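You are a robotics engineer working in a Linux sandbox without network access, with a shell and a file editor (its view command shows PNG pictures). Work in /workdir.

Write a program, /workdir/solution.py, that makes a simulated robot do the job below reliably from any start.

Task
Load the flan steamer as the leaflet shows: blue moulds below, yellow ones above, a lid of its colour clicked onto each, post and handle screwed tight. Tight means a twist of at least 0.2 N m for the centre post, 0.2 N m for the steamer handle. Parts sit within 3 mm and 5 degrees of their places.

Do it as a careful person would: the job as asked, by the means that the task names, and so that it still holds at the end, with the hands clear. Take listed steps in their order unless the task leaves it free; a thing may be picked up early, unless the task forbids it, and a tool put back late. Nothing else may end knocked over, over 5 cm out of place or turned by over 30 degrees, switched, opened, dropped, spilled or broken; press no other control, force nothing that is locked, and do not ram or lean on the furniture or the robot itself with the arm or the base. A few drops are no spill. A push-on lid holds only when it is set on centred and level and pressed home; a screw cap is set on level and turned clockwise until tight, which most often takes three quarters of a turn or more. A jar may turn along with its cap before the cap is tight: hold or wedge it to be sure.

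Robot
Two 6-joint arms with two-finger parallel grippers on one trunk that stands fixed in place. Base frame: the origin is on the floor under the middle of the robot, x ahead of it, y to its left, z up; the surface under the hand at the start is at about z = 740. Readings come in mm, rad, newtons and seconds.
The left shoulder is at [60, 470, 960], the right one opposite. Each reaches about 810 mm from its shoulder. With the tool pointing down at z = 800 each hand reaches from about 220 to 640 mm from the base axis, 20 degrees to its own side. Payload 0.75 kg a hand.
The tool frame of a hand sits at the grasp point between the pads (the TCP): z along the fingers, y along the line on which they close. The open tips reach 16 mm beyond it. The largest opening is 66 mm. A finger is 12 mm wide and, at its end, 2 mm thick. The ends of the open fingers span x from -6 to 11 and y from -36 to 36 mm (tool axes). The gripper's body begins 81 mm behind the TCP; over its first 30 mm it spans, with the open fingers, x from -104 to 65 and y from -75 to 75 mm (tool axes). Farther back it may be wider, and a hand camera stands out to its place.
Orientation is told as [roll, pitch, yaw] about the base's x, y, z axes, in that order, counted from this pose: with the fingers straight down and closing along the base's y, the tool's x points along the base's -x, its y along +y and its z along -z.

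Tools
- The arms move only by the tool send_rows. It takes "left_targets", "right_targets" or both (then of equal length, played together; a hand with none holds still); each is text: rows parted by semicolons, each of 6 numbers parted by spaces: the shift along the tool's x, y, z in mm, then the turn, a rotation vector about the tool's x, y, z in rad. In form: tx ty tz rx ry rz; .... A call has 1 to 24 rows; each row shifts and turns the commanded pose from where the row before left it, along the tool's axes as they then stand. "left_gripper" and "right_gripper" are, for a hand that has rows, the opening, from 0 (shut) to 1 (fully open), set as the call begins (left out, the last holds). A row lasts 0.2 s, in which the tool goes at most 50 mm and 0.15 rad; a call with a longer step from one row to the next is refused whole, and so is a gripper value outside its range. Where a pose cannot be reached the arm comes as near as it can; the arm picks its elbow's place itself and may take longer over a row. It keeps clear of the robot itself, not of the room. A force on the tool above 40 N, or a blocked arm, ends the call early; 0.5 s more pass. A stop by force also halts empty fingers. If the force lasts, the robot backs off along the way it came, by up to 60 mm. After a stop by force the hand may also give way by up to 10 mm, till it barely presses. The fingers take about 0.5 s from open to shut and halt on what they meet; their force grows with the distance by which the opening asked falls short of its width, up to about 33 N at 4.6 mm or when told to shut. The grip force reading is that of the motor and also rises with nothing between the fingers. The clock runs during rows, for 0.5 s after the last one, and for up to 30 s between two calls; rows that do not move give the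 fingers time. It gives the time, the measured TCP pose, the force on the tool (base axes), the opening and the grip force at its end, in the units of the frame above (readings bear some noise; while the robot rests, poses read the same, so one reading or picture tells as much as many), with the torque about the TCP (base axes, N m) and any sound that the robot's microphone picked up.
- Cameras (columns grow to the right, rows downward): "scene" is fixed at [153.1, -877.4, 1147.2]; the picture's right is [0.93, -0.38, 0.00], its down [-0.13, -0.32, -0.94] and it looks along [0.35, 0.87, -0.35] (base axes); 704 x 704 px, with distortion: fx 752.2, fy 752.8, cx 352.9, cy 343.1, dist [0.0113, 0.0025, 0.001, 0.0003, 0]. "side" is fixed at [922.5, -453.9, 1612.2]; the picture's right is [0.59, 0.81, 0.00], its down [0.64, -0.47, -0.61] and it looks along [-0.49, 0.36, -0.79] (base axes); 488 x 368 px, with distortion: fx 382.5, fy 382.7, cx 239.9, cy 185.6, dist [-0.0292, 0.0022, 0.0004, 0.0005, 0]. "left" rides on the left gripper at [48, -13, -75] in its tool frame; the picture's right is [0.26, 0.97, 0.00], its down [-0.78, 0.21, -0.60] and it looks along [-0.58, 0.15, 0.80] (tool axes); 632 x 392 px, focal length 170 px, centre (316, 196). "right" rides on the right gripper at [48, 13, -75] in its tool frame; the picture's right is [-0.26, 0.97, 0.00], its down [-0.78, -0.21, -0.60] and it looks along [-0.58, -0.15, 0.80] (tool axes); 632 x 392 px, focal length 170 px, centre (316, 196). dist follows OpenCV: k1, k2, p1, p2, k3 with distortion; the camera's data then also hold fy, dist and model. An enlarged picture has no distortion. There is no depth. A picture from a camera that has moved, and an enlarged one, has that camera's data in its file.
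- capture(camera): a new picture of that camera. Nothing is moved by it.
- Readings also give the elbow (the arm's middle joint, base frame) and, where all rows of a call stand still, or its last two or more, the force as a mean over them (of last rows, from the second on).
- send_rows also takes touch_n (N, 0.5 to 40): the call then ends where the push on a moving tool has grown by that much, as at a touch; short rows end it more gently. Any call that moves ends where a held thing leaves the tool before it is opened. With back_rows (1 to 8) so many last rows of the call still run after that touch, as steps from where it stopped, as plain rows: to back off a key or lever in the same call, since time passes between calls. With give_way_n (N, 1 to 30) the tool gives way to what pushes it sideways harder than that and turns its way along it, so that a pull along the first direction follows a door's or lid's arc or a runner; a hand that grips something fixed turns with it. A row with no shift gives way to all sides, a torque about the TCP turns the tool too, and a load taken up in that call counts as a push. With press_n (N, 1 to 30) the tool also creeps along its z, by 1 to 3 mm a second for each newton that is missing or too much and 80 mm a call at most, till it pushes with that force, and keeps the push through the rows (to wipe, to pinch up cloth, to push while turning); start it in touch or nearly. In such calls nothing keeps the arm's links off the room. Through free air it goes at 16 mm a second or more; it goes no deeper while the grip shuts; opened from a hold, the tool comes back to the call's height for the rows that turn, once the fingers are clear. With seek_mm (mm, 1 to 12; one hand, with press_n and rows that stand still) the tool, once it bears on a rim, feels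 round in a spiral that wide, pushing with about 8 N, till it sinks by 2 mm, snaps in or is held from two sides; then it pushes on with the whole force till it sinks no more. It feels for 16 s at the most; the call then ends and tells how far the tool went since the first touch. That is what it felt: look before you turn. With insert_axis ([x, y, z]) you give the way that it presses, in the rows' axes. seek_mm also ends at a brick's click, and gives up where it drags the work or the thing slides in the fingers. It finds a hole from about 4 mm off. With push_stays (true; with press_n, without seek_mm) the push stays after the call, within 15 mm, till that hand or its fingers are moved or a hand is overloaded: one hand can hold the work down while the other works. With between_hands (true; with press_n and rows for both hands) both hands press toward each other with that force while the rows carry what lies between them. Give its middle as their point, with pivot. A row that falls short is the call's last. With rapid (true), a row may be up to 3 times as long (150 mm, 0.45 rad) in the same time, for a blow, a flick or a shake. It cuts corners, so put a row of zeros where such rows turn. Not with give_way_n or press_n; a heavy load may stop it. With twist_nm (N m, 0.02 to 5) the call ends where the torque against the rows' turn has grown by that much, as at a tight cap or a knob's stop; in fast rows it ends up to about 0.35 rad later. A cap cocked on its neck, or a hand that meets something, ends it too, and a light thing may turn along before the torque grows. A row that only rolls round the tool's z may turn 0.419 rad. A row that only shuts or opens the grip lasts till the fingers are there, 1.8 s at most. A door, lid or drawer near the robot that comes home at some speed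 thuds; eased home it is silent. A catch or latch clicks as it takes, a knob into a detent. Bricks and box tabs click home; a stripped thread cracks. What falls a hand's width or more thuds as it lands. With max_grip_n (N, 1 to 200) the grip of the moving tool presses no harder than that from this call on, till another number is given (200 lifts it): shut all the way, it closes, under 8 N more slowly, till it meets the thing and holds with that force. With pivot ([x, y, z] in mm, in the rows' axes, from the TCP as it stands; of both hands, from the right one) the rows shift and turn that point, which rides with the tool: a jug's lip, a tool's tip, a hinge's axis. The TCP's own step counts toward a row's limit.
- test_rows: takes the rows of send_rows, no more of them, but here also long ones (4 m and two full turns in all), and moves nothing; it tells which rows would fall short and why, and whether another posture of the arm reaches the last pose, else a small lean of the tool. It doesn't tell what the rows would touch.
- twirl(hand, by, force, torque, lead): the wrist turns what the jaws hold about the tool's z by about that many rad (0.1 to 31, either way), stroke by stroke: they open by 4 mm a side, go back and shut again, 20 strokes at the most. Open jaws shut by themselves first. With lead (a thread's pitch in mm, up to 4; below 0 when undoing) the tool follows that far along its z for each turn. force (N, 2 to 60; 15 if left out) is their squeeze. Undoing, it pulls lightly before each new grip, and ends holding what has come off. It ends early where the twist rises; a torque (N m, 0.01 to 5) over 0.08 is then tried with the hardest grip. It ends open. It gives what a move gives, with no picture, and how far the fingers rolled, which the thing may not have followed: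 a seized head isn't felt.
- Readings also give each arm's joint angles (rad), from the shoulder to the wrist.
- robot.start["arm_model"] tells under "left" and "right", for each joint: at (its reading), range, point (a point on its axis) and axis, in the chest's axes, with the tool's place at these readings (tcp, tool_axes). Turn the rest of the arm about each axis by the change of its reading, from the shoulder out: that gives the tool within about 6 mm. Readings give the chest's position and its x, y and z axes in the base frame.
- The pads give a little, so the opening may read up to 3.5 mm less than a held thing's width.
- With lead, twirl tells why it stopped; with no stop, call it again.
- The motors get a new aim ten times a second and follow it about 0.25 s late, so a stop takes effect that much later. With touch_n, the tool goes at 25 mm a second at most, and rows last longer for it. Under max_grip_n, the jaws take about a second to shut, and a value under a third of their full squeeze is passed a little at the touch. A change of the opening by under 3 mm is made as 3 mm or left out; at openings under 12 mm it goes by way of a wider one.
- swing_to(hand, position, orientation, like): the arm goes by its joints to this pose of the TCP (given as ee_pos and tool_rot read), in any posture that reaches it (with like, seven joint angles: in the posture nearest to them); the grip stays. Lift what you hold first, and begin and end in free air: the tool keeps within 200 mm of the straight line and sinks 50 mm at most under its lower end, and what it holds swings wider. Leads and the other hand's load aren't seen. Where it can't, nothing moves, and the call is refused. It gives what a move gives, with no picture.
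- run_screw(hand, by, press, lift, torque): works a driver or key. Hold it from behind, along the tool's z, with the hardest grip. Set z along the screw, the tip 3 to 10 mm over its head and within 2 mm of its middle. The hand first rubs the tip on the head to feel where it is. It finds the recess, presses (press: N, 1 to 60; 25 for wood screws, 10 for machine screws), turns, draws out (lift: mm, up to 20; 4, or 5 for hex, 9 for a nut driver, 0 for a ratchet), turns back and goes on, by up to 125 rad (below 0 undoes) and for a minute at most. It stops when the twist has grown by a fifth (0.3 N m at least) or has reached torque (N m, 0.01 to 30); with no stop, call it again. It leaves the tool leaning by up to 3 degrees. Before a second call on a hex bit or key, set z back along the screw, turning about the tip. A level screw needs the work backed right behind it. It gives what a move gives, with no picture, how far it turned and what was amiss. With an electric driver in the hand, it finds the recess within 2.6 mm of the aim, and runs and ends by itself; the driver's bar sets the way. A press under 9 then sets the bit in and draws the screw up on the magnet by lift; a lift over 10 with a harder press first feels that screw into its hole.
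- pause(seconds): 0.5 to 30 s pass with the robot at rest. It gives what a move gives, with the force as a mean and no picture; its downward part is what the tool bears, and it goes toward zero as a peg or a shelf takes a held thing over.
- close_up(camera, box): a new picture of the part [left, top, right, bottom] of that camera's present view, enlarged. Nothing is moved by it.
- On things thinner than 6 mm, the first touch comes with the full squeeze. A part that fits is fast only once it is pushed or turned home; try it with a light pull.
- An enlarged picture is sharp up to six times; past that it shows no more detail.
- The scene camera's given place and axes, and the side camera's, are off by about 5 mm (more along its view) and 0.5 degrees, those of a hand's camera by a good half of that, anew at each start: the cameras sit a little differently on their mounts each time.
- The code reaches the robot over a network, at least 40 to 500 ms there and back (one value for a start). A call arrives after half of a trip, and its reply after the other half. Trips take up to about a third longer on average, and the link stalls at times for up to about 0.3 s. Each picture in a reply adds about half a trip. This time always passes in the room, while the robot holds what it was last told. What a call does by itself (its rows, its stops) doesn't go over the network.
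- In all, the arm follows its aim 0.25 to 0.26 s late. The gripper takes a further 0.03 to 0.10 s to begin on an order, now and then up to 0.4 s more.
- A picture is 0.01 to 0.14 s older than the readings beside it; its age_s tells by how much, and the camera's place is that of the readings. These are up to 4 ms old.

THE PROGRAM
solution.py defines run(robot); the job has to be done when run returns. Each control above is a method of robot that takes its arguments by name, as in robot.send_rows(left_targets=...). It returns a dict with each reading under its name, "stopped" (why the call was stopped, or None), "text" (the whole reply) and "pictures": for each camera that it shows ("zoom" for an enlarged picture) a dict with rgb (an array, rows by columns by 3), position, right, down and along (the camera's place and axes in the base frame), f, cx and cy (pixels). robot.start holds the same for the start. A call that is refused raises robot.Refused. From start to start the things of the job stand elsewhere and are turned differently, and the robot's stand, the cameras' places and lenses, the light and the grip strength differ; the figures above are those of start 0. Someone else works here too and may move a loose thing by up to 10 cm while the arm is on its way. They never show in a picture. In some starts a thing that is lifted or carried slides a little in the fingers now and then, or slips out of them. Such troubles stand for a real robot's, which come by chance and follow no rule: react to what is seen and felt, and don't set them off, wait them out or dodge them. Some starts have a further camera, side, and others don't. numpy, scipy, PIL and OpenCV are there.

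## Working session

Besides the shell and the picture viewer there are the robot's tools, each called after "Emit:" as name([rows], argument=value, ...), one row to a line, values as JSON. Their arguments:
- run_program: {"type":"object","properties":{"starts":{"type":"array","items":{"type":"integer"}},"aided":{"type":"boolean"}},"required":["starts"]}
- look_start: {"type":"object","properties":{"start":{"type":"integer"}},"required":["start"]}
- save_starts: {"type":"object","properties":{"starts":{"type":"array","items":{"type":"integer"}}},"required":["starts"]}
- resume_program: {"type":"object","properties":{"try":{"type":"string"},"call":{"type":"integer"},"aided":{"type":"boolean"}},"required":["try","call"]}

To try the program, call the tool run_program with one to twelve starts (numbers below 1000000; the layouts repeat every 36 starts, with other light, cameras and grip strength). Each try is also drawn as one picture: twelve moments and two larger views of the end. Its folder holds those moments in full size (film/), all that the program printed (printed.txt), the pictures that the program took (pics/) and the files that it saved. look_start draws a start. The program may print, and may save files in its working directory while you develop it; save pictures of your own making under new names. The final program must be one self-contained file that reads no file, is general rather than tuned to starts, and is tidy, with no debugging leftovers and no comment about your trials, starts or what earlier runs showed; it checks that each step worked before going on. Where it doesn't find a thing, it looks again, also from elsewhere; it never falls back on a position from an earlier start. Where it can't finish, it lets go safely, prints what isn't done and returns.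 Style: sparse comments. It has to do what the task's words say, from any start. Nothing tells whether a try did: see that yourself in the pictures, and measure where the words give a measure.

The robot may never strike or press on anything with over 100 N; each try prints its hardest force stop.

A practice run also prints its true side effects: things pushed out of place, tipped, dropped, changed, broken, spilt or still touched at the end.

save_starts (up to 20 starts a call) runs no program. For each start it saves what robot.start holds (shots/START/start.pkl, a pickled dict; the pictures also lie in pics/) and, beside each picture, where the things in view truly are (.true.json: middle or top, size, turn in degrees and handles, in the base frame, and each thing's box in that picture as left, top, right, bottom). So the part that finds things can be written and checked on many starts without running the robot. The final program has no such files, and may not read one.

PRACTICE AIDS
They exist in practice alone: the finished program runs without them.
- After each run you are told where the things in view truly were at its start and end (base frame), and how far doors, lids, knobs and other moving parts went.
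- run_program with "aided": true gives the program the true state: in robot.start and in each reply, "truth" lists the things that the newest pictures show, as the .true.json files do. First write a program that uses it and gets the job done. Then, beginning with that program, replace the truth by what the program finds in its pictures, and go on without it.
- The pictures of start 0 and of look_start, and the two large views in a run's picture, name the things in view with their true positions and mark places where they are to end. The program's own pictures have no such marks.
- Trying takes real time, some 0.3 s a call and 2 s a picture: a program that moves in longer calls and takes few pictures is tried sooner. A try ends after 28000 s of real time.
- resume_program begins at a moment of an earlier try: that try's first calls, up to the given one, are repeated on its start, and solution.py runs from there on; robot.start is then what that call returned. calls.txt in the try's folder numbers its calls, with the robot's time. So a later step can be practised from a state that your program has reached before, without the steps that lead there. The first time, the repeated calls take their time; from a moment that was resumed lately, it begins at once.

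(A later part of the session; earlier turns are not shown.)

```bash
cd /workdir/dev; cat p3_task.py
```

```text
# ---------------------------------------------------------------- the things on the table

class Kind:
    """A sort of part: where it is pinched, its width there, the opening for it, how deep its seat takes it,
    and the leans (degrees) at which it may lie after a fall."""

    def __init__(self, name, shape, count, pinch=0.0, pad=TIP, width=0.0, gape=0.0, engage=0.0, leans=()):
        self.name, self.shape, self.count, self.leans = name, shape, count, np.array(leans) * DEG
        self.pinch, self.pad, self.width, self.gape, self.engage = pinch, np.array(pad), width, gape, engage


PAN_KIND, STAND_KIND = Kind("pan", PAN, 1), Kind("stand", STAND, 0)
RACK_KIND = Kind("rack", RACK, 2, 14, (2.5, 0, 8), 21, 38, STUD, (0, 12, 24))
MOULD_KINDS = {c: Kind(c + " mould", MOULDS[c], 3, 40, (2.5, 0, 4), 55, 66, 6.5, (0, 20, 40, 62, 82, 110))
               for c in MOULDS}
LID_KINDS = {c: Kind(c + " lid", LIDS[c], 3, 21.5, (2.5, 0, 8.5), 15, 38, 4.7, (0, 20, 40, 62, 146)) for c in LIDS}
POST_KIND = Kind("post", POST, 1, 60, (0, 0, 6), 28, 48, 7, (0, 20, 55, 82, 108))
HANDLE_KIND = Kind("handle", HANDLE, 1, 63, (0, 0, 6), 34, 54, 7, (0, 20, 55, 82, 108))
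SCREWS = (POST_KIND, HANDLE_KIND)
STAND_TOP, PEG_SPACING, THREAD, LID_REST, LID_HOME = TABLE + 14, 81.0, 4.0, 40.3, 39.0
ARM_SPAN, PLAY = 755.0, 1.8

# What gives each kind away in a wide picture: a hue, as a ring or disc at some height.
SIGNS = [("grey", (0, 80), 4, [RACK_KIND]),
         ("yellow", (0, 30), 22, [MOULD_KINDS["yellow"], LID_KINDS["yellow"]]),
         ("blue", (0, 30), 20, [MOULD_KINDS["blue"], LID_KINDS["blue"]]),
         ("grey", (23, 31), MOULD_HEIGHT, [MOULD_KINDS["blue"]]),  # from above, only the rim shows
         ("dark", (0, 18), 78, [HANDLE_KIND]), ("grey", (0, 16), 50, [POST_KIND])]
KINDS = list(dict.fromkeys(kind for *_, kinds in SIGNS for kind in kinds))


class Thing:
    """`floor`: the height at which it is known to stand level; `base`: the part that bears it, at the point `home`."""

    def __init__(self, kind, pose, floor=None):
        self.kind, self.shape, self.pose, self.floor = kind, kind.shape, pose, floor
        self.base, self.home, self.held = None, None, None
        self.aligned_with, self.trims, self.turned, self.tight = 0, 0, 0.0, False

    @property
    def at(self):
        return self.pose[:3, 3]

    @property
    def middle(self):
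        return apply(self.pose, self.shape.height / 2 * UP)

    def level(self):
        return self.pose if self.floor is None else upright([*self.at[:2], self.floor], yaw_of(self.pose))

    def cloud(self, margin=0.0, pose=None):
        points = self.shape.outline
        spread = np.sign(points - [0, 0, self.shape.height / 2]) * UP + points * [1, 1, 0] / np.hypot(
            points[:, :1], points[:, 1:2])
        return apply(self.pose if pose is None else pose, points + margin * spread)

    def pillars(self):
        """Upright columns (x, y, radius, top) that enclose the thing."""
        lean = lean_of(self.pose)
        if lean > 6 * DEG:
            points = self.cloud()
            return np.c_[points[:, :2], np.full(len(points), 7), points[:, 2]]
        circles = self.shape.circles[self.shape.circles[:, 2] > 3.95]
        centres = apply(self.pose, circles[:, [0, 1, 3]])
        columns = np.c_[centres[:, :2], np.maximum(circles[:, 2], 8), centres[:, 2] + circles[:, 2] * np.sin(lean)]
        if self.kind is PAN_KIND:
            columns = np.r_[columns, [[*apply(self.pose, (x, y, 0))[:2], 20, TABLE + 24]
                                      for x in (-15, 15) for y in (-98, 98)]]
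        return columns


def pillars(things, floor=TABLE):
    return np.concatenate([[[0, 0, 1e4, floor]], *(t.pillars() for t in things)])


def headroom(points, columns, margin):
    """How far the points could sink before they meet a column that is within the margin of them."""
    aside = np.hypot(points[:, :1] - columns[:, 0], points[:, 1:2] - columns[:, 1]) - columns[:, 2]
    return np.where(aside < margin, points[:, 2:] - columns[:, 3], np.inf).min()


def swung(A, B, turn, part):
    """The hand's axes on the way from A to B, turning about the vertical by `turn` in all."""
    return rot(UP * turn * part) @ blend(A, frame(R=rot(-UP * turn)) @ B, part)[:3, :3]


def at_depths(view, pose, rises):
    """The pose shifted along the line of sight, by these heights."""
    ray = view.pose[:3, 3] - pose[:3, 3]
    return [frame(ray / ray[2] * rise) @ pose for rise in rises]


class Bench:
    """What is known of the things on the table, and the looking and travelling between them."""

    def __init__(self, robot):
        self.robot = robot
        self.left, self.right = self.arms = Arm(robot, "left"), Arm(robot, "right")
        self.things, self.parked, self.tuned, self.lost, self.doubts = [], [], [], {}, []

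    def all(self, kind):
        return [t for t in self.things if t.kind is kind]

    def loose(self, kind):
        return [t for t in self.all(kind) if t.base is None]

    def missing(self, kind):
        return len(self.all(kind)) < kind.count

    @property
    def pan(self):
        return self.all(PAN_KIND)[0]

    def nearest_arm(self, point):
        return min(self.arms, key=lambda arm: apart(arm.shoulder, point))

    def family(self, root):
        return [root] + [member for t in self.things if t.base is root for member in self.family(t)]

    def around(self, point, *but, within=330):
        return [t for t in self.things if t not in but and apart(t.at, point) < within]

    def forget(self, thing):
        self.things.remove(thing)
        fall = max(headroom(thing.cloud(), pillars(self.things), -6), 0)
        self.lost[thing.kind] = [thing.middle - fall * UP, *self.lost.get(thing.kind, [])[:1]]

    def doubt(self, thing, words):
        """Forgets a thing that isn't what or where it seemed; the same find has to be clearer the next time."""
        self.forget(thing)
        self.doubts.append(thing)
        return Trouble(words)

    # ---- travelling

    def travel(self, arm, goal, width=None, **options):
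        """Takes the hand to the goal, over all that stands or might have been put in between."""
        for other in self.arms:
            if other is not arm and other not in self.parked:
                self.park(other)
        self.parked = [other for other in self.parked if other is not arm]
        self.cross(arm, goal, width, **options)

    def park(self, arm):
        self.cross(arm, frame((300, 540 * arm.side, TABLE + 270), tool_axes(0.3 * arm.side, 0)), FULL_WIDTH)
        self.parked.append(arm)

    def cross(self, arm, goal, width, **options):
        start, load = arm.hand, arm.load
        cloud = hand_cloud(max(arm.width, width or 0))
        cloud = np.r_[cloud, load.cloud(0, load.held)] if load else cloud
        columns = pillars([t for t in self.things if t is not load], TABLE + MOULD_HEIGHT - 2)
        for course in self.courses(arm, goal):
            poses = [raised(pose, -pose[2, 3]) for pose in course]
            need = np.array([12 - headroom(np.r_[apply(pose, cloud), arm.forearm(pose)], columns, 18 if load else 28)
                             for pose in poses])
            if not load:
                need = np.maximum(need + 10, min(TABLE + 90, max(start[2, 3], goal[2, 3])))
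            need = np.array([need[max(k - 2, 0):k + 3].max() for k in range(0, len(poses), 3)])
            need[[0, -1]] = np.maximum(need[[0, -1]], [start[2, 3], goal[2, 3]])
            need = np.minimum(np.maximum.accumulate(need), np.maximum.accumulate(need[::-1])[::-1])
            way = np.cumsum([0] + [apart(a[:3, 3], b[:3, 3]) for a, b in zip(poses[::3], poses[3::3])])
            need = (need - np.abs(way[:, None] - way)).max(1)
            for least in (0, TABLE + 130, TABLE + 220):
                heights = np.maximum(need, least)
                stops = [raised(pose, height) for pose, height in zip(poses[::3], heights)]
                stops = stops[int(heights[0] < start[2, 3] + 2):len(stops) - int(heights[-1] < goal[2, 3] + 2)] + [goal]
                if arm.path(stops, 48):
                    return arm.move(*stops, pace=48, width=width, **options)
        raise Trouble(f"the {arm.name} hand has no way to {goal[:3, 3].round()}")

    @staticmethod
    def courses(arm, goal):
        """Ways to the goal as seen from above, with three poses to a row: straight, then by the joints."""
        start, end = arm.hand, arm.posture(goal)
        corners = [start[:2, 3], goal[:2, 3]]
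        if apart(*corners) > 130:  # keep in front of the leaflet
            corners[1:1] = [(600, y) for x, y in corners if x > 610]
        corners = np.array(corners)
        marks = np.r_[0, np.cumsum(np.linalg.norm(np.diff(corners, axis=0), axis=1) + 1e-6)]
        pace, short = (32 if arm.load else 44), wrap(azimuth_of(goal) - azimuth_of(start))
        pitch = np.linalg.norm(rotvec(swung(start, goal, short, 0).T @ rot(-UP * short) @ goal[:3, :3]))
        for turn in (short, short - np.sign(short) * 2 * np.pi, None)[:2 + (end is not None)]:
            angle = np.abs(end - arm.q).max() if turn is None else np.hypot(turn, pitch)
            parts = np.linspace(0, 1, 3 * int(max(marks[-1] / pace, angle / 0.135) + 1) + 1)
            yield [frame([*(np.interp(part * marks[-1], marks, c) for c in corners.T), 0],
                         arm.fk(arm.q + part * (end - arm.q) + arm.offsets)[:3, :3] if turn is None
                         else swung(start, goal, turn, part)) for part in parts]

    def look_from(self, arm, point, height, swing=0.0):
        """Brings the point on the table into the free part of the hand camera's view; tells if that was possible."""
        for tilt in np.array([12, 25, 0, 38, 50]) * DEG:
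            R = tool_axes(arm.bearing(point) + swing, tilt)
            ray = R @ [-0.17, 0, 1]
            goal = frame([*point[:2], TABLE] + ray * height / ray[2] - R @ arm.mount[:3, 3], R)
            if arm.reaches(goal):
                self.travel(arm, goal, FULL_WIDTH)
                return True
        return False

    # ---- looking

    def fit(self, view, thing, guess, **options):
        others = [(t.shape, t.pose) for t in self.around(guess[:3, 3], thing, within=190)]
        return Fit(view, guess, alone(thing.shape), others, **options)

    def sight(self, arm, thing, search, learn=True):
        """Looks where exactly a loose thing stands; one that has gone is forgotten."""
        level, screw = thing.floor is not None, thing.kind in SCREWS
        spread = (6, 5, 0.1, 0.1) if not level else (6, 2, 0.005, 0.05) if screw else (6, 4, 0.015, 0.05)
        view = arm.view(thing.cloud(search + 4, thing.level()))
        fit = best_of((self.fit(view, thing, guess, spread=spread, search=span,
                                search_yaw=0.1 * (thing.kind is RACK_KIND and span > 10))
                       for guess in at_depths(view, thing.level(), (0,) if screw else (0, 6, -6, 12))
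                       for span in sorted({search, min(search, 9) if screw else search})), 0.6 if screw else 0.8)
        show("sight " + thing.kind.name, fit)  #D
        faint = thing.kind is POST_KIND and apart(fit.pose[:3, 3], thing.at) < 15
        if not fit.good(0.35 if faint else 0.5 if screw else 0.6) or fit.share < 0.85 and fit.mismatch() > 0.4:
            raise self.doubt(thing, f"the {thing.kind.name} is not where it was")
        thing.pose = arm.calibrate(fit, thing.floor) @ fit.pose if learn and level and not screw else fit.pose

    def fit_group(self, view, root, guess, spread, search=0.0, search_yaw=0.0):
        """Fits a part of the steamer with all that it bears."""
        members = self.family(root)
        others = [(t.shape, t.pose) for t in self.around(root.at, *members, within=260)]
        return Fit(view, guess, [(t.shape, inv(root.pose) @ t.pose) for t in members], others, spread, search, search_yaw)

    def fit_family(self, view, root, search, steady=False):
        """A loose rack may have tipped on its hub, unless it is evenly loaded and untouched (`steady`)."""
        rack = root.kind is RACK_KIND
        spread = (5, 4, 0.004 if steady else 0.03, 0.04 if rack else 0.001)
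        fit = lambda guess: self.fit_group(view, root, guess, spread, search, 0.07 * rack)
        guesses = [root.pose] * (search < 5 and not steady) + at_depths(view, root.level(), (0, -5, 5))
        best = best_of(map(fit, guesses), 0.78)
        if rack and best.share < 0.6:
            tipped = [nudged(root.level(), np.r_[0, 0, 0, polar(4 * DEG, a * DEG)]) for a in range(0, 360, 60)]
            best = best_of(chain([best], map(fit, tipped)), 0.78)
        show("family " + root.kind.name, best)  #D
        return best

    def sight_family(self, arm, view, root, search, learn=False, steady=False):
        fit, before = self.fit_family(view, root, search, steady), root.pose
        if fit.good(0.4, 40):
            self.carry_along(root, fit.pose)
            if root.kind is RACK_KIND and sum(self.settle(view, t) for t in self.things if t.base is root) > 0.4:
                fit = self.fit_group(view, root, root.pose, (3, 3, 0.004 if steady else 0.02, 0.03), 1)
                show("settled", fit)  #D
        if fit.good(0.5, 40):
            return self.carry_along(root, arm.calibrate(fit, root.floor) @ fit.pose if learn else fit.pose)
        self.carry_along(root, before)
        if search > 5:
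            self.tuned = [other for other in self.tuned if other is not arm]
            raise Trouble("the steamer is not where it was")

    def settle(self, view, thing):
        """Follows a mould or a screw within its play on the rack; tells how far it had moved."""
        fit, rack = self.fit_group(view, thing, thing.pose, (0.8, 0.4, 0.005, 0.001), 2.5), thing.base
        if not fit.good(0.45, 40):
            return 0
        play = (apply(inv(rack.pose), fit.pose[:3, 3]) - thing.home) * [1, 1, 0]
        shift = apply(rack.pose, thing.home + play / max(np.linalg.norm(play) / PLAY, 1)) - thing.at
        log("   settle", thing.kind.name, play, shift, fit.share, fit.count)  #D
        for member in self.family(thing):
            member.pose = frame(shift) @ member.pose
        return np.linalg.norm(shift)

    def carry_along(self, root, pose):
        members, change, shift = self.family(root), pose @ inv(root.pose), frame(pose[:3, 3] - root.at)
        for t in self.family(self.pan):
            t.pose = (change if t in members else shift) @ t.pose

    def sight_load(self, arm, view):
        """Looks how the load sits in the fingers; tells whether it was seen."""
        thing = arm.load
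        thing.pose = arm.hand @ thing.held
        fit = self.fit(view, thing, thing.pose, spread=(1.5, 1.2, 0.012, 0.03), search=2)
        if not fit.good(0.75):
            slid = best_of((self.fit(view, thing, raised(thing.pose, -drop), spread=(3, 3, 0.08, 0.08), search=5,
                                     search_yaw=0.5 * (thing.kind is RACK_KIND)) for drop in (0, 4, -5, 8, -10)), 0.85)
            fit = slid if slid.share > fit.share + 0.12 else fit
        show("held " + thing.kind.name, fit)  #D
        log("   slid", difference(inv(arm.hand) @ fit.pose, thing.held) * [1, 1, 1, 57, 57, 57], "w", arm.width)  #D
        if fit.good(0.53):
            thing.pose, thing.held = fit.pose, inv(arm.hand) @ fit.pose
        return fit.good(0.53)

    # ---- searching

    def survey(self):
        for arm in self.arms:
            arm.find_mount(self.robot.start["pictures"][arm.name])
            arm.sync()
        self.sweep([(550, 130, 320), (400, 250, 330), (370, 500, 320), (600, 520, 320), (450, -90, 340),
                    (370, -270, 320), (580, -330, 320)], KINDS)

    def sweep(self, spots, kinds, tipped=False):
        """Looks at these spots (x, y, height, swing) and then all over the table, until the kinds are complete."""
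        grid = [(x, y, 300, swing) for swing in (0, 0.7) for y in (570, 340, 100, -120, -340) for x in (350, 640)]
        for k, (x, y, *manner) in enumerate(spots + grid):
            if not any(self.missing(kind) for kind in kinds):
                return
            arm = self.nearest_arm((x, y))
            self.tune(arm)
            if self.look_from(arm, (x, y), *manner):
                self.scan(arm, kinds, tipped, thorough=tipped or k >= len(spots))

    def search(self, kind):
        spots = [(x + dx, y + dy, 270, swing) for x, y, _ in self.lost.get(kind, [])
                 for dx, dy, swing in ((0, 0, 0), (70, 70, 0.9), (70, -70, -0.9), (-90, 0, 0))]
        self.sweep(spots, [kind, HANDLE_KIND] if kind is POST_KIND else [kind], True)

    def scan(self, arm, wanted, tipped, thorough):
        """Takes a closer look at all that might be one of the missing things."""
        wide = arm.view()
        for hue, radii, height, kinds in SIGNS:
            tried, misses = [], 0
            while misses < 2 + thorough and any(k in wanted and self.missing(k) for k in kinds):
                if kinds == [POST_KIND] and (self.post_by_stand(arm) or not thorough):
                    break
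                wide.pose = arm.hand @ arm.mount
                known = [t.cloud(7) for t in self.things if hue not in LIDS or t.kind in kinds]
                seeds = [seed for seed in wide.blobs(hue, radii, TABLE + height, known)
                         if apart(seed, self.nearest_arm(seed).shoulder) < ARM_SPAN + 45 * (kinds[0] in SCREWS)
                         and apart(seed, wide.pose[:3, 3]) < (160 if radii[0] else 330 + 150 * thorough)]
                for spot in [spot for k in kinds if self.missing(k) for spot in self.lost.get(k, [])[::-1]]:
                    seeds = sorted(seeds + [spot] * int(wide.sees(spot[None])[0]), key=lambda s: apart(s, spot) > 130)
                seeds = [seed for seed in seeds if all(apart(seed, other) > 25 for other in tried)]
                if not seeds:
                    break
                tried.append(seeds[0])
                misses += not self.examine(arm, seeds[0], kinds, tipped)

    def review(self, arm):
        """Looks whether a mould or a lid has come to lie near the hand since the table was last seen."""
        wide, point, count = arm.view(), arm.hand[:3, 3], len(self.things)
        for hue, radii, height, kinds in SIGNS[1:3]:
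            for seed in wide.blobs(hue, radii, TABLE + height, [t.cloud(15) for t in self.things])[:3]:
                if apart(seed, point) < 170 and apart(seed, self.nearest_arm(seed).shoulder) < ARM_SPAN:
                    self.examine(arm, seed, kinds, False)
        if len(self.things) > count:
            raise Trouble(f"a {self.things[-1].kind.name} has been moved")

    def tune(self, arm):
        """Finds the pan, which tells how the hand really stands and ties the two arms' measures together."""
        middle = (450, 80) if self.missing(PAN_KIND) else self.pan.at
        for swing, height in ((0, 330), (0.5, 300), (-0.5, 400), (0, 440)):
            if arm in self.tuned:
                return
            if self.look_from(arm, middle, height, swing):
                if not arm.mount_found:
                    arm.find_mount(self.robot.capture(camera=arm.name)["pictures"][arm.name])
                for seed in arm.view().blobs("red", (86, 100), TABLE + 20, [])[:2]:
                    if self.find_pan(arm, seed):
                        break
        if arm not in self.tuned:
            raise Trouble("the pan can't be found")

    def find_pan(self, arm, seed):
        view, at = arm.view(seed + block((-135, -135, 0), (135, 135, 0), 90)), seed
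        others = [] if self.missing(PAN_KIND) else [(t.shape, t.pose) for t in self.family(self.pan)[1:]]
        for lean in (0.08, 0.03):
            shift = frame((at - self.pan.at) * [1, 1, 0]) if others else None
            fit = max((Fit(view, guess, alone(PAN), [(shape, shift @ pose) for shape, pose in others],
                           (15, 250 * lean, lean, 0.001), 400 * lean)
                       for guess in at_depths(view, upright([*at[:2], TABLE]), np.arange(-2, 3) * 100 * lean)),
                      key=lambda f: f.share)
            show("pan", fit)  #D
            if not fit.good(0.55, 80 if others else 200):
                return False
            at = (arm.calibrate(fit, TABLE) @ fit.pose)[:3, 3]
            view.pose = arm.hand @ arm.mount
        if self.missing(PAN_KIND):
            self.things.append(Thing(PAN_KIND, upright(at), TABLE))
            self.pan.pose = upright(at, self.heading(view))
        elif apart(at, self.pan.at) < 25 and not others:
            log("shift", self.pan.at - at)  #D
            arm.shift((self.pan.at - at) * [1, 1, 0])
        else:
            self.carry_along(self.pan, upright(at, yaw_of(self.pan.pose)))
            self.carry_along(self.pan, upright(at, self.heading(view)))
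        self.tuned.append(arm)
        return True

    def heading(self, view):
        """The direction square to the pan's ears; where they are hidden, the one last seen."""
        points = np.array([self.pan.at + polar(r, a * DEG, 22) for r in (103, 106, 109) for a in range(360)])
        outside = np.isinf(view.cast(view.project(points), [(t.shape, t.pose) for t in self.family(self.pan)])[0])
        red = (view.sample(view.tinted("red") - 0.5, points) * outside).reshape(6, 180).mean(0)
        score = sum(np.roll(red, k) * np.clip((14.3 - abs(k)) / 2, -1, 1) for k in range(-30, 31))
        near = np.roll(score, 5 - score.argmax())[:11]
        if near[5] < 6 or near[5] - max(near[0], near[10]) < 1.4:
            return yaw_of(self.pan.pose)
        return wrap((score.argmax() - 90 + (near[6] - near[4]) / (4 * near[5] - 2 * near[4] - 2 * near[6] + 1e-9)) * DEG, np.pi)

    def examine(self, arm, seed, kinds, tipped):
        reach = max(max(k.shape.radius, k.shape.height * (0.8 if tipped else 0.5)) for k in kinds) + 38
        view = arm.view(seed + block((-reach, -reach, -15), (reach, reach, 25), 300))
        found = [self.recognise(view, Thing(kind, np.eye(4)), seed, tipped) for kind in kinds]
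        score, fit, thing = max(found, key=lambda item: item[0])
        show("found %s %.2f" % (thing.kind.name, score), fit)  #D
        doubts = sum(t.kind is thing.kind and apart(t.at, fit.pose[:3, 3]) < 20 for t in self.doubts)
        least = 0.58 if thing.kind not in SCREWS else 0.48 if thing.floor else 0.63
        if score < least + 0.08 * doubts + 0.12 * (not self.missing(thing.kind)):
            return False
        learn = thing.floor is not None and thing.kind not in SCREWS
        thing.pose = arm.calibrate(fit, thing.floor) @ fit.pose if learn else fit.pose
        if not learn:
            thing.pose, = at_depths(view, thing.pose, [max(TABLE - thing.cloud()[:, 2].min(), 0)])
        self.things = [t for t in self.things if t not in self.loose(thing.kind) or apart(t.at, thing.at) > 35] + [thing]
        return True

    def recognise(self, view, thing, seed, tipped):
        """How well the thing explains what is seen toward the seed: standing, else in any pose of rest."""
        kind, eye, screw = thing.kind, view.pose[:3, 3], thing.kind in SCREWS
        ray = (seed - eye) / (seed[2] - eye[2])
        rate = lambda fit, strict=1.0: (fit.share - strict * fit.mismatch()) * min(1, fit.count / 70)
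        turn = 60 * DEG * (kind is RACK_KIND)
        floor = STAND_TOP if screw and self.over_stand(seed) else TABLE
        middle = seed + ray * (floor + 0.75 * thing.shape.height - seed[2]) * screw
        fit = self.fit(view, thing, upright([*middle[:2], floor]), search=32, search_yaw=turn,
                       spread=(8, 3, 0.01, 0.1) if screw else (8, 5, 0.025, 0.1))
        score, thing.floor = rate(fit, 0.5), floor
        if not tipped or score > 0.72 - 0.1 * screw and lean_of(fit.pose) < 2 * DEG and abs(fit.pose[2, 3] - floor) < 4:
            return score, fit, thing
        columns, fits = pillars(self.around(seed, within=260)), []
        centre = (kind.pinch if screw else thing.shape.height / 2) * UP
        for lean in kind.leans:
            for direction in np.linspace(0, 2 * np.pi, max(int(18 * np.sin(lean)), 1), endpoint=False):
                R = rot(polar(lean, direction)) @ rot(UP * yaw_of(fit.pose))
                poses = [frame(seed + ray * (z - seed[2]) - R @ centre, R) for z in np.arange(TABLE, TABLE + 230, 3)]
                free = np.array([headroom(thing.cloud(0, pose), columns, -6) > -2 for pose in poses])
                fits += [self.fit(view, thing, poses[k + 1], spread=(8, 8, 0.2, 0.2), search=60 if screw else 15,
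                                  search_yaw=0.17 * (screw and np.sin(lean) > 0.5))
                         for k in np.flatnonzero(free[1:] & ~free[:-1])[:3 - screw]]
        for other in sorted(fits, key=rate)[-6:]:
            other = self.fit(view, thing, other.pose, spread=(8, 8, 0.2, 0.2), search=6, search_yaw=turn)
            cloud, lean = thing.cloud(0, other.pose), lean_of(other.pose)
            propped = headroom(cloud, pillars(self.things, 0), 10) < 15
            at_rest = np.abs(lean / DEG - [0, 83, 108 if screw else 146, 180]).min() < 9 and cloud[:, 2].min() < TABLE + 15
            rating = rate(other) - 0.15 * (lean > 125 * DEG)
            if (propped or at_rest) and cloud[:, 2].min() > TABLE - 12 and rating > score + 0.05 * bool(thing.floor):
                score, fit, thing.floor = rating, other, None
        return score, fit, thing

    def over_stand(self, point):
        return all(apart(point, apply(stand.pose, (PEG_SPACING / 2, 0, 0))) < 75 for stand in self.all(STAND_KIND))

    def post_by_stand(self, arm):
        """The post stands on the other peg of the wooden stand that bears the handle."""
        for handle in self.loose(HANDLE_KIND):
            if handle.floor != STAND_TOP or POST_KIND in self.lost and self.all(STAND_KIND):
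                continue
            view = arm.view(handle.at + block((-120, -120, 0), (120, 120, 70), 300))
            angles, board = np.arange(0, 360, 2) * DEG, block((10, -20, 0), (100, 20, 0), 5)
            pine = view.tinted("pine") - 0.3
            scores = [view.sample(pine, apply(upright(handle.level()[:3, 3], a), board)).mean() for a in angles]
            stand = upright(handle.level()[:3, 3] * [1, 1, 0] + TABLE * UP, angles[np.argmax(scores)])
            post = Thing(POST_KIND, upright(apply(stand, (PEG_SPACING, 0, STAND_TOP - TABLE))), STAND_TOP)
            fit = self.fit(view, post, post.pose, spread=(5, 2, 0.005, 0.1), search=12)
            show("post by stand %.2f" % max(scores), fit)  #D
            if max(scores) > 0.1:
                post.pose = fit.pose if fit.good(0.45) else post.pose
                self.things = [t for t in self.things if t.kind is not STAND_KIND] + [post, Thing(STAND_KIND, stand)]
                return True
        return False
```

```bash
cd /workdir/dev; cat p1_vision.py
```

```text
"""Loads the flan steamer: racks, moulds, lids, centre post and handle. Lengths in mm, angles in rad."""
from itertools import chain

import cv2
import numpy as np
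from numpy.linalg import inv

UP = np.array([0.0, 0.0, 1.0])
TABLE = 740.0
DEG = np.pi / 180


# ---------------------------------------------------------------- geometry

def rot(vector):
    return cv2.Rodrigues(np.asarray(vector, float))[0]


def rotvec(R):
    skew = np.array([R[2, 1] - R[1, 2], R[0, 2] - R[2, 0], R[1, 0] - R[0, 1]]) / 2
    sine, cosine = np.linalg.norm(skew), (np.trace(R) - 1) / 2
    if sine < 1e-6:
        return skew if cosine > 0 else cv2.Rodrigues(np.ascontiguousarray(R))[0].ravel()
    return skew / sine * np.arctan2(sine, cosine)


def frame(position=(0, 0, 0), R=np.eye(3)):
    T = np.eye(4)
    T[:3, :3], T[:3, 3] = R, position
    return T


def upright(position, yaw=0.0):
    return frame(position, rot([0, 0, yaw]))


def apply(T, points):
    return np.asarray(points, float) @ T[:3, :3].T + T[:3, 3]


def nudged(T, step):
    return frame(T[:3, 3] + step[:3], rot(step[3:]) @ T[:3, :3])


def difference(A, B):
    return np.r_[A[:3, 3] - B[:3, 3], rotvec(A[:3, :3] @ B[:3, :3].T)]


def raised(T, height):
    return frame(T[:3, 3] + height * UP, T[:3, :3])


def orthonormal(M):
    u, _, v = np.linalg.svd(np.asarray(M, float))
    return u @ v


def polar(radius, angle, z=0.0):
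    return np.array([radius * np.cos(angle), radius * np.sin(angle), z])


def wrap(angle, period=2 * np.pi):
    return (angle + period / 2) % period - period / 2


def yaw_of(T):
    return np.arctan2(T[1, 0] - T[0, 1], T[0, 0] + T[1, 1])


def lean_of(T):
    return np.arccos(np.clip(T[2, 2], -1, 1))


def apart(a, b):
    return float(np.hypot(a[0] - b[0], a[1] - b[1]))


# ---------------------------------------------------------------- shapes of the parts

# Look of each material: log(R/G), log(B/G), and darkness.
LOOKS = {"table": (0.33, -0.30, 0), "blue": (-0.62, 0.55, 0), "yellow": (0.22, -1.35, 0), "red": (0.95, -0.1, 0),
         "cream": (0.07, -0.12, 0), "steel": (0.04, -0.05, 0), "dark": (0.03, -0.03, -1.1),
         "cocoa": (0.32, -0.28, 0), "custard": (0.11, -0.45, 0), "mirror": (0.2, -0.2, 0)}
MATERIALS = list(LOOKS)
LOOK = np.array(list(LOOKS.values()))
MIRROR = MATERIALS.index("mirror")


class Shape:
    """Turned solids; a profile lists r, z, material, r, z, material, ..., r, z. `slack`: how far they are from round."""

    def __init__(self, *profiles, slack=0.4):
        faces, self.slack = [], slack
        for centre, p in profiles:
            faces += [(*centre[:2], p[i], p[i + 1], p[i + 3], p[i + 4], MATERIALS.index(p[i + 2]))
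                      for i in range(0, len(p) - 2, 3)]
        self.faces = np.array(faces, float)
        circles = np.unique(np.r_[self.faces[:, [0, 1, 2, 3]], self.faces[:, [0, 1, 4, 5]]], axis=0)
        self.circles = circles[circles[:, 2] > 0]
        self.radius = (np.hypot(self.circles[:, 0], self.circles[:, 1]) + self.circles[:, 2]).max()
        self.height = self.faces[:, [3, 5]].max()
        self.outline = np.array([polar(r, a, z) for x, y, r, z in self.circles if x == y == 0
                                 for a in np.linspace(0, 2 * np.pi, 24 if r > 40 else 12, endpoint=False)])

    def cast(self, eye, rays):
        """Distance to the first face that each ray meets, and its material."""
        cx, cy, r0, z0, r1, z1, material = self.faces.T
        dx, dy, dz = rays.T[:, :, None]
        ox, oy, flat = eye[0] - cx, eye[1] - cy, z0 == z1
        slope = (r1 - r0) / np.where(flat, 1, z1 - z0)
        re = r0 + slope * (eye[2] - z0)
        with np.errstate(all="ignore"):
            a = dx * dx + dy * dy - (slope * dz) ** 2
            b = ox * dx + oy * dy - re * slope * dz
            root = np.sqrt(b * b - a * (ox * ox + oy * oy - re * re))
            t = (z0 - eye[2]) / dz
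            r = np.hypot(ox + t * dx, oy + t * dy)
            best = np.where(flat & (t > 0) & ((r - r0) * (r - r1) <= 0), t, np.inf)
            for t in ((-b - root) / a, (-b + root) / a):
                z = eye[2] + t * dz
                best = np.where(~flat & (t > 0) & ((z - z0) * (z - z1) <= 0) & (t < best), t, best)
        return best.min(1), material[best.argmin(1)].astype(int)

    def contours(self, eye, spacing):
        """Points and tangents on all circles and on the outlines of all cones."""
        points, tangents = [], []
        for cx, cy, r, z in self.circles:
            a = np.linspace(0, 2 * np.pi, int(np.clip(2 * np.pi * r / spacing, 10, 130)), endpoint=False)
            points.append(np.c_[cx + r * np.cos(a), cy + r * np.sin(a), np.full(len(a), z)])
            tangents.append(np.c_[-np.sin(a), np.cos(a), 0 * a])
        for cx, cy, r0, z0, r1, z1, _ in self.faces:
            if z1 - z0 < 2 * spacing:
                continue
            cosine = (r0 + (r1 - r0) / (z1 - z0) * (eye[2] - z0)) / max(apart(eye, (cx, cy)), 1e-6)
            if abs(cosine) < 1:
                for a in np.arctan2(eye[1] - cy, eye[0] - cx) + np.arccos(cosine) * np.array([-1, 1]):
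                    low, high = polar(r0, a, z0) + [cx, cy, 0], polar(r1, a, z1) + [cx, cy, 0]
                    n = int((z1 - z0) / spacing)
                    points.append(low + (np.arange(n)[:, None] + 0.5) / n * (high - low))
                    tangents.append(np.tile((high - low) / np.linalg.norm(high - low), (n, 1)))
        return np.concatenate(points), np.concatenate(tangents)


AXIS = (0, 0)
RING_RADIUS, PLATE, HUB = 52.0, 3.0, 20.0
BOSS, POST_HEAD, STUD, MOULD_HEIGHT = 18.0, 68.0, 31.0, 45.0
RINGS = [polar(RING_RADIUS, a * DEG, PLATE) for a in (0, 120, 240)]
HOLES = [polar(r, (a + b) * DEG, PLATE) for a in (60, 180, 300)
         for r, b in ((35, 0), (52, 0), (69, 0), (69, 13), (69, -13))]
PAN = Shape((AXIS, (88, 0, "red", 97, 6, "red", 97, 23, "red", 96, 24, "red", 91.7, 24, "red", 91, 6, "cream",
                    24, 6, "mirror", 22, BOSS, "steel", 4, BOSS, "mirror", 4, 47.8, "mirror", 3, 49, "steel", 0, 49)))
RACK = Shape((AXIS, (82, 0.8, "mirror", 82, PLATE, "steel", 11, PLATE, "steel", 11, HUB, "steel", 0, HUB)),
             *[(c, (27.5, PLATE, "steel", 27.5, 9, "steel", 24.8, 9, "steel", 24.3, PLATE)) for c in RINGS],
             *[(c, (3.9, PLATE + 0.05, "dark", 0, PLATE + 0.05)) for c in HOLES])
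MOULDS = {colour: Shape((AXIS, (0, 0, colour, 21, 0, colour, 22.6, 2, colour, 27.6, 42.4, "mirror", 28, 42.4, "mirror",
                                28, MOULD_HEIGHT, "steel", 26.4, MOULD_HEIGHT, filling, 25.5, 36, filling, 0, 36)))
          for colour, filling in (("blue", "cocoa"), ("yellow", "custard"))}
LIDS = {colour: Shape((AXIS, (0, 0, colour, 31.3, 0, colour, 31.3, 5.8, colour, 30.4, 8.6, colour, 7, 10.5, "dark",
                              8.5, 22.5, "dark", 6.6, 24.9, "dark", 0, 24.9))) for colour in ("blue", "yellow")}
POST = Shape((AXIS, (9, 0, "mirror", 9, 52, "mirror", 14.7, 52, "mirror", 14.7, 67, "steel", 14.2, POST_HEAD, "steel",
                     4, POST_HEAD, "mirror", 4, 98, "mirror", 3, 99, "steel", 0, 99)))
HANDLE = Shape((AXIS, (9, 0, "mirror", 9, 49.5, "dark", 9.5, 49.5, "dark", 17.7, 56.3, "dark", 17.7, 70, "dark",
                       12.4, 75, "dark", 0, 76)), slack=0.9)
STAND = Shape(*[((x, 0), (30, 0, "table", 30, 14, "table", 4, 14, "mirror", 4, 28, "steel", 0, 28)) for x in (0, 81)])


# ---------------------------------------------------------------- pictures

WORK_AREA = np.array([[255, -520], [820, 760]])
HUES = {"red": lambda red, blue, light: (red + blue > 0.25) & (red > 0.4),
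        "blue": lambda red, blue, light: red - blue < -0.02,
        "yellow": lambda red, blue, light: red + blue < -0.17,
        "grey": lambda red, blue, light: (np.abs(red - blue - 0.15) < 0.17) & (light > -0.45),
        "dark": lambda red, blue, light: (np.abs(red - blue - 0.25) < 0.3) & (light < -0.45),
        "wood": lambda red, blue, light: np.hypot(red - 0.33, blue + 0.3) < 0.17,
        "pine": lambda red, blue, light: (red + blue < -0.05) & (red - blue > 0.45) & (light > 0)}


class View:
    """One picture with its camera's pose; `hidden` are convex clouds of points that block it."""

    def __init__(self, picture, pose, hidden=()):
        self.pose, self.f = pose, picture["f"]
        self.centre = np.array([picture["cx"], picture["cy"]])
        self.rgb = cv2.GaussianBlur(np.asarray(picture["rgb"], np.float32), (0, 0), 0.6)
        log = np.log(cv2.GaussianBlur(self.rgb, (0, 0), 0.6) + 12)
        self.look = np.dstack([log[..., 0] - log[..., 1], log[..., 2] - log[..., 1], log.max(2)])
        self.size, self.plain = np.array(self.rgb.shape[1::-1]), None
        self.free = np.ones(self.rgb.shape[:2], np.uint8)
        for cloud in hidden:
            cv2.fillConvexPoly(self.free, cv2.convexHull(self.project(cloud).astype(np.int32)), 0)
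        self.free = cv2.erode(self.free, np.ones((9, 9), np.uint8), borderValue=0)

    def project(self, points):
        local = apply(inv(self.pose), points)
        return local[:, :2] / np.maximum(local[:, 2:], 3) * self.f + self.centre

    def rays(self, uv):
        rays = np.c_[(uv - self.centre) / self.f, np.ones(len(uv))] @ self.pose[:3, :3].T
        return rays / np.linalg.norm(rays, axis=1)[:, None]

    def sees(self, points):
        uv = np.clip(self.project(points), 0, self.size - 1).round().astype(int)
        return (self.free[uv[:, 1], uv[:, 0]] > 0) & (apply(inv(self.pose), points)[:, 2] > 15)

    def scale(self, point):
        """Pixels per mm at a point."""
        return self.f / np.linalg.norm(point - self.pose[:3, 3])

    def sample(self, image, points):
        uv = np.clip(self.project(points), 0, self.size - 1).round().astype(int)
        return image[uv[:, 1], uv[:, 0]] * self.sees(points)

    def tinted(self, hue):
        """Which pixels have this hue, with the table's wood as the measure of light and colour cast."""
        if self.plain is None:
            points = np.c_[np.mgrid[280:680:8, -440:640:8].reshape(2, -1).T, np.full(50 * 135, TABLE)]
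            uv = self.project(points[self.sees(points)]).round().astype(int)
            wood = self.look[uv[:, 1], uv[:, 0]]
            wood = wood[np.abs(wood[:, :2] - LOOK[0, :2]).max(1) < 0.2]
            cast = np.median(wood, axis=0) - LOOK[0] if len(wood) > 20 else [0, 0, np.median(self.look[..., 2])]
            self.plain = np.moveaxis(self.look - cast, 2, 0)
        return HUES[hue](*self.plain)

    def blobs(self, hue, radii, height, known):
        """Middles of rings or discs of the hue at this height, other than the known clouds; best first."""
        mask = self.tinted(hue).astype(np.float32)
        for cloud in known:
            if self.sees(cloud).any():
                cv2.fillConvexPoly(mask, cv2.convexHull(self.project(cloud).astype(np.int32)), 0)
        (x0, y0), (x1, y1) = WORK_AREA + [[-120], [120]]
        cells = np.mgrid[x0:x1:3, y0:y1:3]
        points = np.c_[cells.reshape(2, -1).T, np.full(cells[0].size, height)]
        plan = self.sample(mask, points).reshape(cells[0].shape).astype(np.float32)
        r = np.hypot(*np.mgrid[-135:136:3, -135:136:3])
        on, outside, within = (cv2.filter2D(plan, -1, zone / max(zone.sum(), 1)) for zone in (
            (r >= radii[0]) & (r <= radii[1]), (r > radii[1] + 8) & (r < radii[1] + 30), r < radii[0] - 4))
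        score = cv2.GaussianBlur(on - outside - within, (0, 0), 2)
        peaks = (score >= cv2.dilate(score, np.ones((int(radii[1] / 1.5) | 1,) * 2, np.uint8))) & (score > 0.08)
        points = points[peaks.ravel()][np.argsort(-score[peaks])]
        return points[((points[:, :2] > WORK_AREA[0]) & (points[:, :2] < WORK_AREA[1])).all(1)]

    def cast(self, uv, bodies):
        rays = self.rays(uv)
        depth, material = np.full(len(uv), np.inf), np.zeros(len(uv), int)
        for shape, pose in bodies:
            eye, local = apply(inv(pose), self.pose[:3, 3]), rays @ pose[:3, :3]
            miss = np.linalg.norm(np.cross(local, [0, 0, shape.height / 2] - eye), axis=1)
            near = np.flatnonzero(miss < np.hypot(shape.radius, shape.height / 2))
            if len(near):
                d, m = shape.cast(eye, local[near])
                material[near] = np.where(d < depth[near], m, material[near])
                depth[near] = np.minimum(d, depth[near])
        return depth, material

    def edges(self, bodies, others=()):
        """The bodies' visible edges: points, normals in the picture, and the change of look across them."""
        points, tangents, eye = [], [], self.pose[:3, 3]
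        for shape, pose in bodies:
            p, t = shape.contours(apply(inv(pose), eye), max(4 / self.scale(pose[:3, 3]), 1.2))
            points.append(apply(pose, p))
            tangents.append(t @ pose[:3, :3].T)
        points, tangents = np.concatenate(points), np.concatenate(tangents)
        seen = self.sees(points)
        points, tangents = points[seen], tangents[seen]
        uv = self.project(points)
        normals = (self.project(points + 0.1 * tangents) - uv)[:, ::-1] * [1, -1]
        normals /= np.linalg.norm(normals, axis=1)[:, None] + 1e-9
        depth, material = self.cast(np.r_[uv + 0.35 * normals, uv - 0.35 * normals], [*bodies, *others])
        depth, (outer, inner) = depth.reshape(2, -1), material.reshape(2, -1)
        change = LOOK[outer] - LOOK[inner]
        faint = np.linalg.norm(change, axis=1) < 0.3
        change[faint] = 0
        keep = (np.abs(depth.min(0) - np.linalg.norm(points - eye, axis=1)) < 2 + 4 / self.scale(bodies[0][1][:3, 3]))
        keep &= (outer != inner) & (~faint | (outer == MIRROR) | (inner == MIRROR))
        return points[keep], normals[keep], change[keep]

    def across(self, image, uv, normals, offsets):
        at = (uv[:, None] + normals[:, None] * offsets[..., None]).astype(np.float32)
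        return cv2.remap(image, at[..., 0], at[..., 1], cv2.INTER_LINEAR, borderMode=cv2.BORDER_REPLICATE)

    def responses(self, uv, normals, change, reach):
        """How well the picture matches each edge at whole pixels from -reach to reach; 1 is as expected."""
        look = self.across(self.look, uv, normals, np.arange(-reach - 1.5, reach + 2))
        step = look[:, 3:] - look[:, :-3]
        strength = (change ** 2).sum(1)[:, None]
        signed = np.einsum("ntc,nc->nt", step, change) / np.maximum(strength, 1e-6)
        plain = np.linalg.norm(step, axis=2)
        return np.where(strength > 0, signed + 0.5 * np.tanh(plain / 0.5) * (signed > -0.1), np.tanh(plain / 0.4))

    def match(self, uv, normals, change, reach):
        """Offset of the best match along each normal, nan where there is none."""
        response = self.responses(uv, normals, change, reach + 1)
        mid, t = response[:, 1:-1], np.arange(-reach, reach + 1)
        peak = (mid >= response[:, :-2]) & (mid >= response[:, 2:]) & (mid > 0.25)
        score = peak * np.sqrt(np.clip(mid, 0, 1.5)) * np.exp(-(t / reach) ** 2)
        offsets = t[score.argmax(1)][:, None] + np.arange(-2, 2.1, 0.5)
        slope = (np.diff(self.across(self.rgb, uv, normals, offsets), axis=1) ** 2).sum(2) + 1e-3
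        found = (slope * (offsets[:, 1:] - 0.25)).sum(1) / slope.sum(1)
        return np.where(peak.any(1), found, np.nan)

    def jacobian(self, points, normals, centre):
        """Pixels along each normal per shift, and per turn about the centre."""
        local = apply(inv(self.pose), points)
        slope = np.c_[normals, -(normals * local[:, :2]).sum(1) / local[:, 2]] * (self.f / local[:, 2:])
        slope = slope @ self.pose[:3, :3].T
        return np.c_[slope, np.cross(points - centre, slope)]


class Fit:
    """Where a rigid group of bodies really stands in a view, starting from a guess of its pose.

    `spread` is how far the guess may be off (mm across, mm up, rad of lean, rad of yaw); `search` widens the
    first step by so many mm, `search_yaw` by so many rad."""

    def __init__(self, view, pose, parts, others=(), spread=(5, 3, 0.03, 0.03), search=0.0, search_yaw=0.0):
        self.view, self.pose, self.parts, self.others = view, pose, parts, others
        self.share, self.count, self.information = 0.0, 0, np.zeros((6, 6))
        self.prior = np.diag(1 / np.array(spread, float)[[0, 0, 1, 2, 2, 3]] ** 2)
        if search:
            self.search(search, search_yaw)
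        if search > 15 or search_yaw:
            self.search(max(5, search / 7), min(search_yaw, 0.05))
        guess = self.pose
        for reaches in ((7, 5, 4), (2.5, 1.5), (1.0, 0.6, 0.6))[search <= 15:]:
            self.refine(guess, reaches)

    def edges(self):
        return self.view.edges([(shape, self.pose @ place) for shape, place in self.parts], self.others)

    def search(self, span, turn):
        points, normals, change = self.edges()
        if len(points) < 12:
            return
        some = np.unique(np.linspace(0, len(points) - 1, 260).astype(int))
        points, normals, change = points[some], normals[some], change[some]
        view, centre = self.view, self.pose[:3, 3]
        step = max(span / 16, 1.2 / view.scale(centre), 0.7)
        ticks = np.arange(-round(span / step), round(span / step) + 1) * step
        shifts = np.array([(x, y, 0) for x in ticks for y in ticks if np.hypot(x, y) <= span + step / 2])
        width = max(1.5, 0.75 * step * view.scale(centre))
        look = cv2.GaussianBlur(view.look, (0, 0), width / 2) if width > 1.6 else view.look
        strength, best = (change ** 2).sum(1), (-np.inf, None)
        for yaw in np.linspace(-turn, turn, 2 * int(np.ceil(turn / max(0.035, span / 700))) + 1):
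            R = rot((self.pose[:3, 2] if lean_of(self.pose) < 35 * DEG else UP) * yaw)
            moved = ((points - centre) @ R.T + centre + shifts[:, None]).reshape(-1, 3)
            uv = view.project(moved).reshape(len(shifts), -1, 2)
            a, b = (cv2.remap(look, (uv + s * width * normals).astype(np.float32), None, cv2.INTER_LINEAR,
                              borderMode=cv2.BORDER_REPLICATE) for s in (1, -1))
            signed = np.clip(np.einsum("snc,nc->sn", a - b, change) / np.maximum(strength, 1e-6), -0.3, 0.8)
            score = np.where(strength > 0, signed, np.minimum(np.linalg.norm(a - b, axis=2), 0.3))
            score = (score * view.sees(moved).reshape(len(shifts), -1)).sum(1)
            if score.max() > best[0]:
                best = score.max(), frame(centre + shifts[score.argmax()], R @ self.pose[:3, :3])
        self.pose = best[1]

    def refine(self, guess, reaches):
        points, normals, change = self.edges()
        self.share, self.count = 0.0, len(points)
        if self.count < 12:
            return
        view, local = self.view, apply(inv(self.pose), points)
        scale = view.scale(points.mean(0))
        weight = np.where(change.any(1), 1, 0.4) * min(1, 40 / self.count) / 0.35 ** 2
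        slack = max(1.5, self.parts[0][0].slack * scale)
        for reach in reaches:
            reach = int(np.clip(np.ceil(reach * scale), np.ceil(slack), 14))
            uv = view.project(apply(self.pose, local))
            offsets = view.match(uv, normals, change, reach)
            found = ~np.isnan(offsets)
            targets = uv + np.nan_to_num(offsets)[:, None] * normals
            for softness in np.maximum(reach / np.array([2, 3, 5]), 0.7 * slack):
                points = apply(self.pose, local)
                error = ((targets - view.project(points)) * normals).sum(1)
                J = view.jacobian(points, normals, self.pose[:3, 3])
                w = weight * found / (1 + (error / softness) ** 2) ** 2
                self.information = J.T * w @ J
                step = np.linalg.solve(self.information + self.prior,
                                       J.T @ (w * error) - self.prior @ difference(self.pose, guess))
                self.pose = nudged(self.pose, step)
        self.share = float(np.average(found & (np.abs(error) < slack), weights=weight))

    def mismatch(self):
        """The area in which blue or yellow is seen where it shouldn't be, or is missing, over the bodies' own."""
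        view, bodies = self.view, [(shape, self.pose @ place) for shape, place in self.parts]
        uv = view.project(np.concatenate([apply(pose, shape.outline) for shape, pose in bodies]))
        pad = 0.15 * np.ptp(uv, axis=0)
        uv = np.array(np.meshgrid(*np.linspace(uv.min(0) - pad, uv.max(0) + pad, 26).T)).reshape(2, -1).T
        u, v = np.clip(uv, 0, view.size - 1).astype(int).T
        material, free = np.array(MATERIALS)[view.cast(uv, [*bodies, *self.others])[1]], view.free[v, u] > 0
        wrong = (view.tinted("blue")[v, u] & (material != "blue")
                 | view.tinted("yellow")[v, u] & ~np.isin(material, ["yellow", "custard"])
                 | view.tinted("wood")[v, u] & np.isin(material, ["blue", "yellow"]))
        return (wrong & free).sum() / max((np.isfinite(view.cast(uv, bodies)[0]) & free).sum(), 1)

    def good(self, share=0.55, count=25):
        return self.share >= share and self.count >= count


def best_of(fits, enough):
    """The best of the fits, which are made one by one until one is good enough."""
    best = None
    for fit in fits:
        best = fit if best is None or fit.share > best.share else best
        if best.share > enough:
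            break
    return best


def alone(shape):
    return [(shape, np.eye(4))]
```

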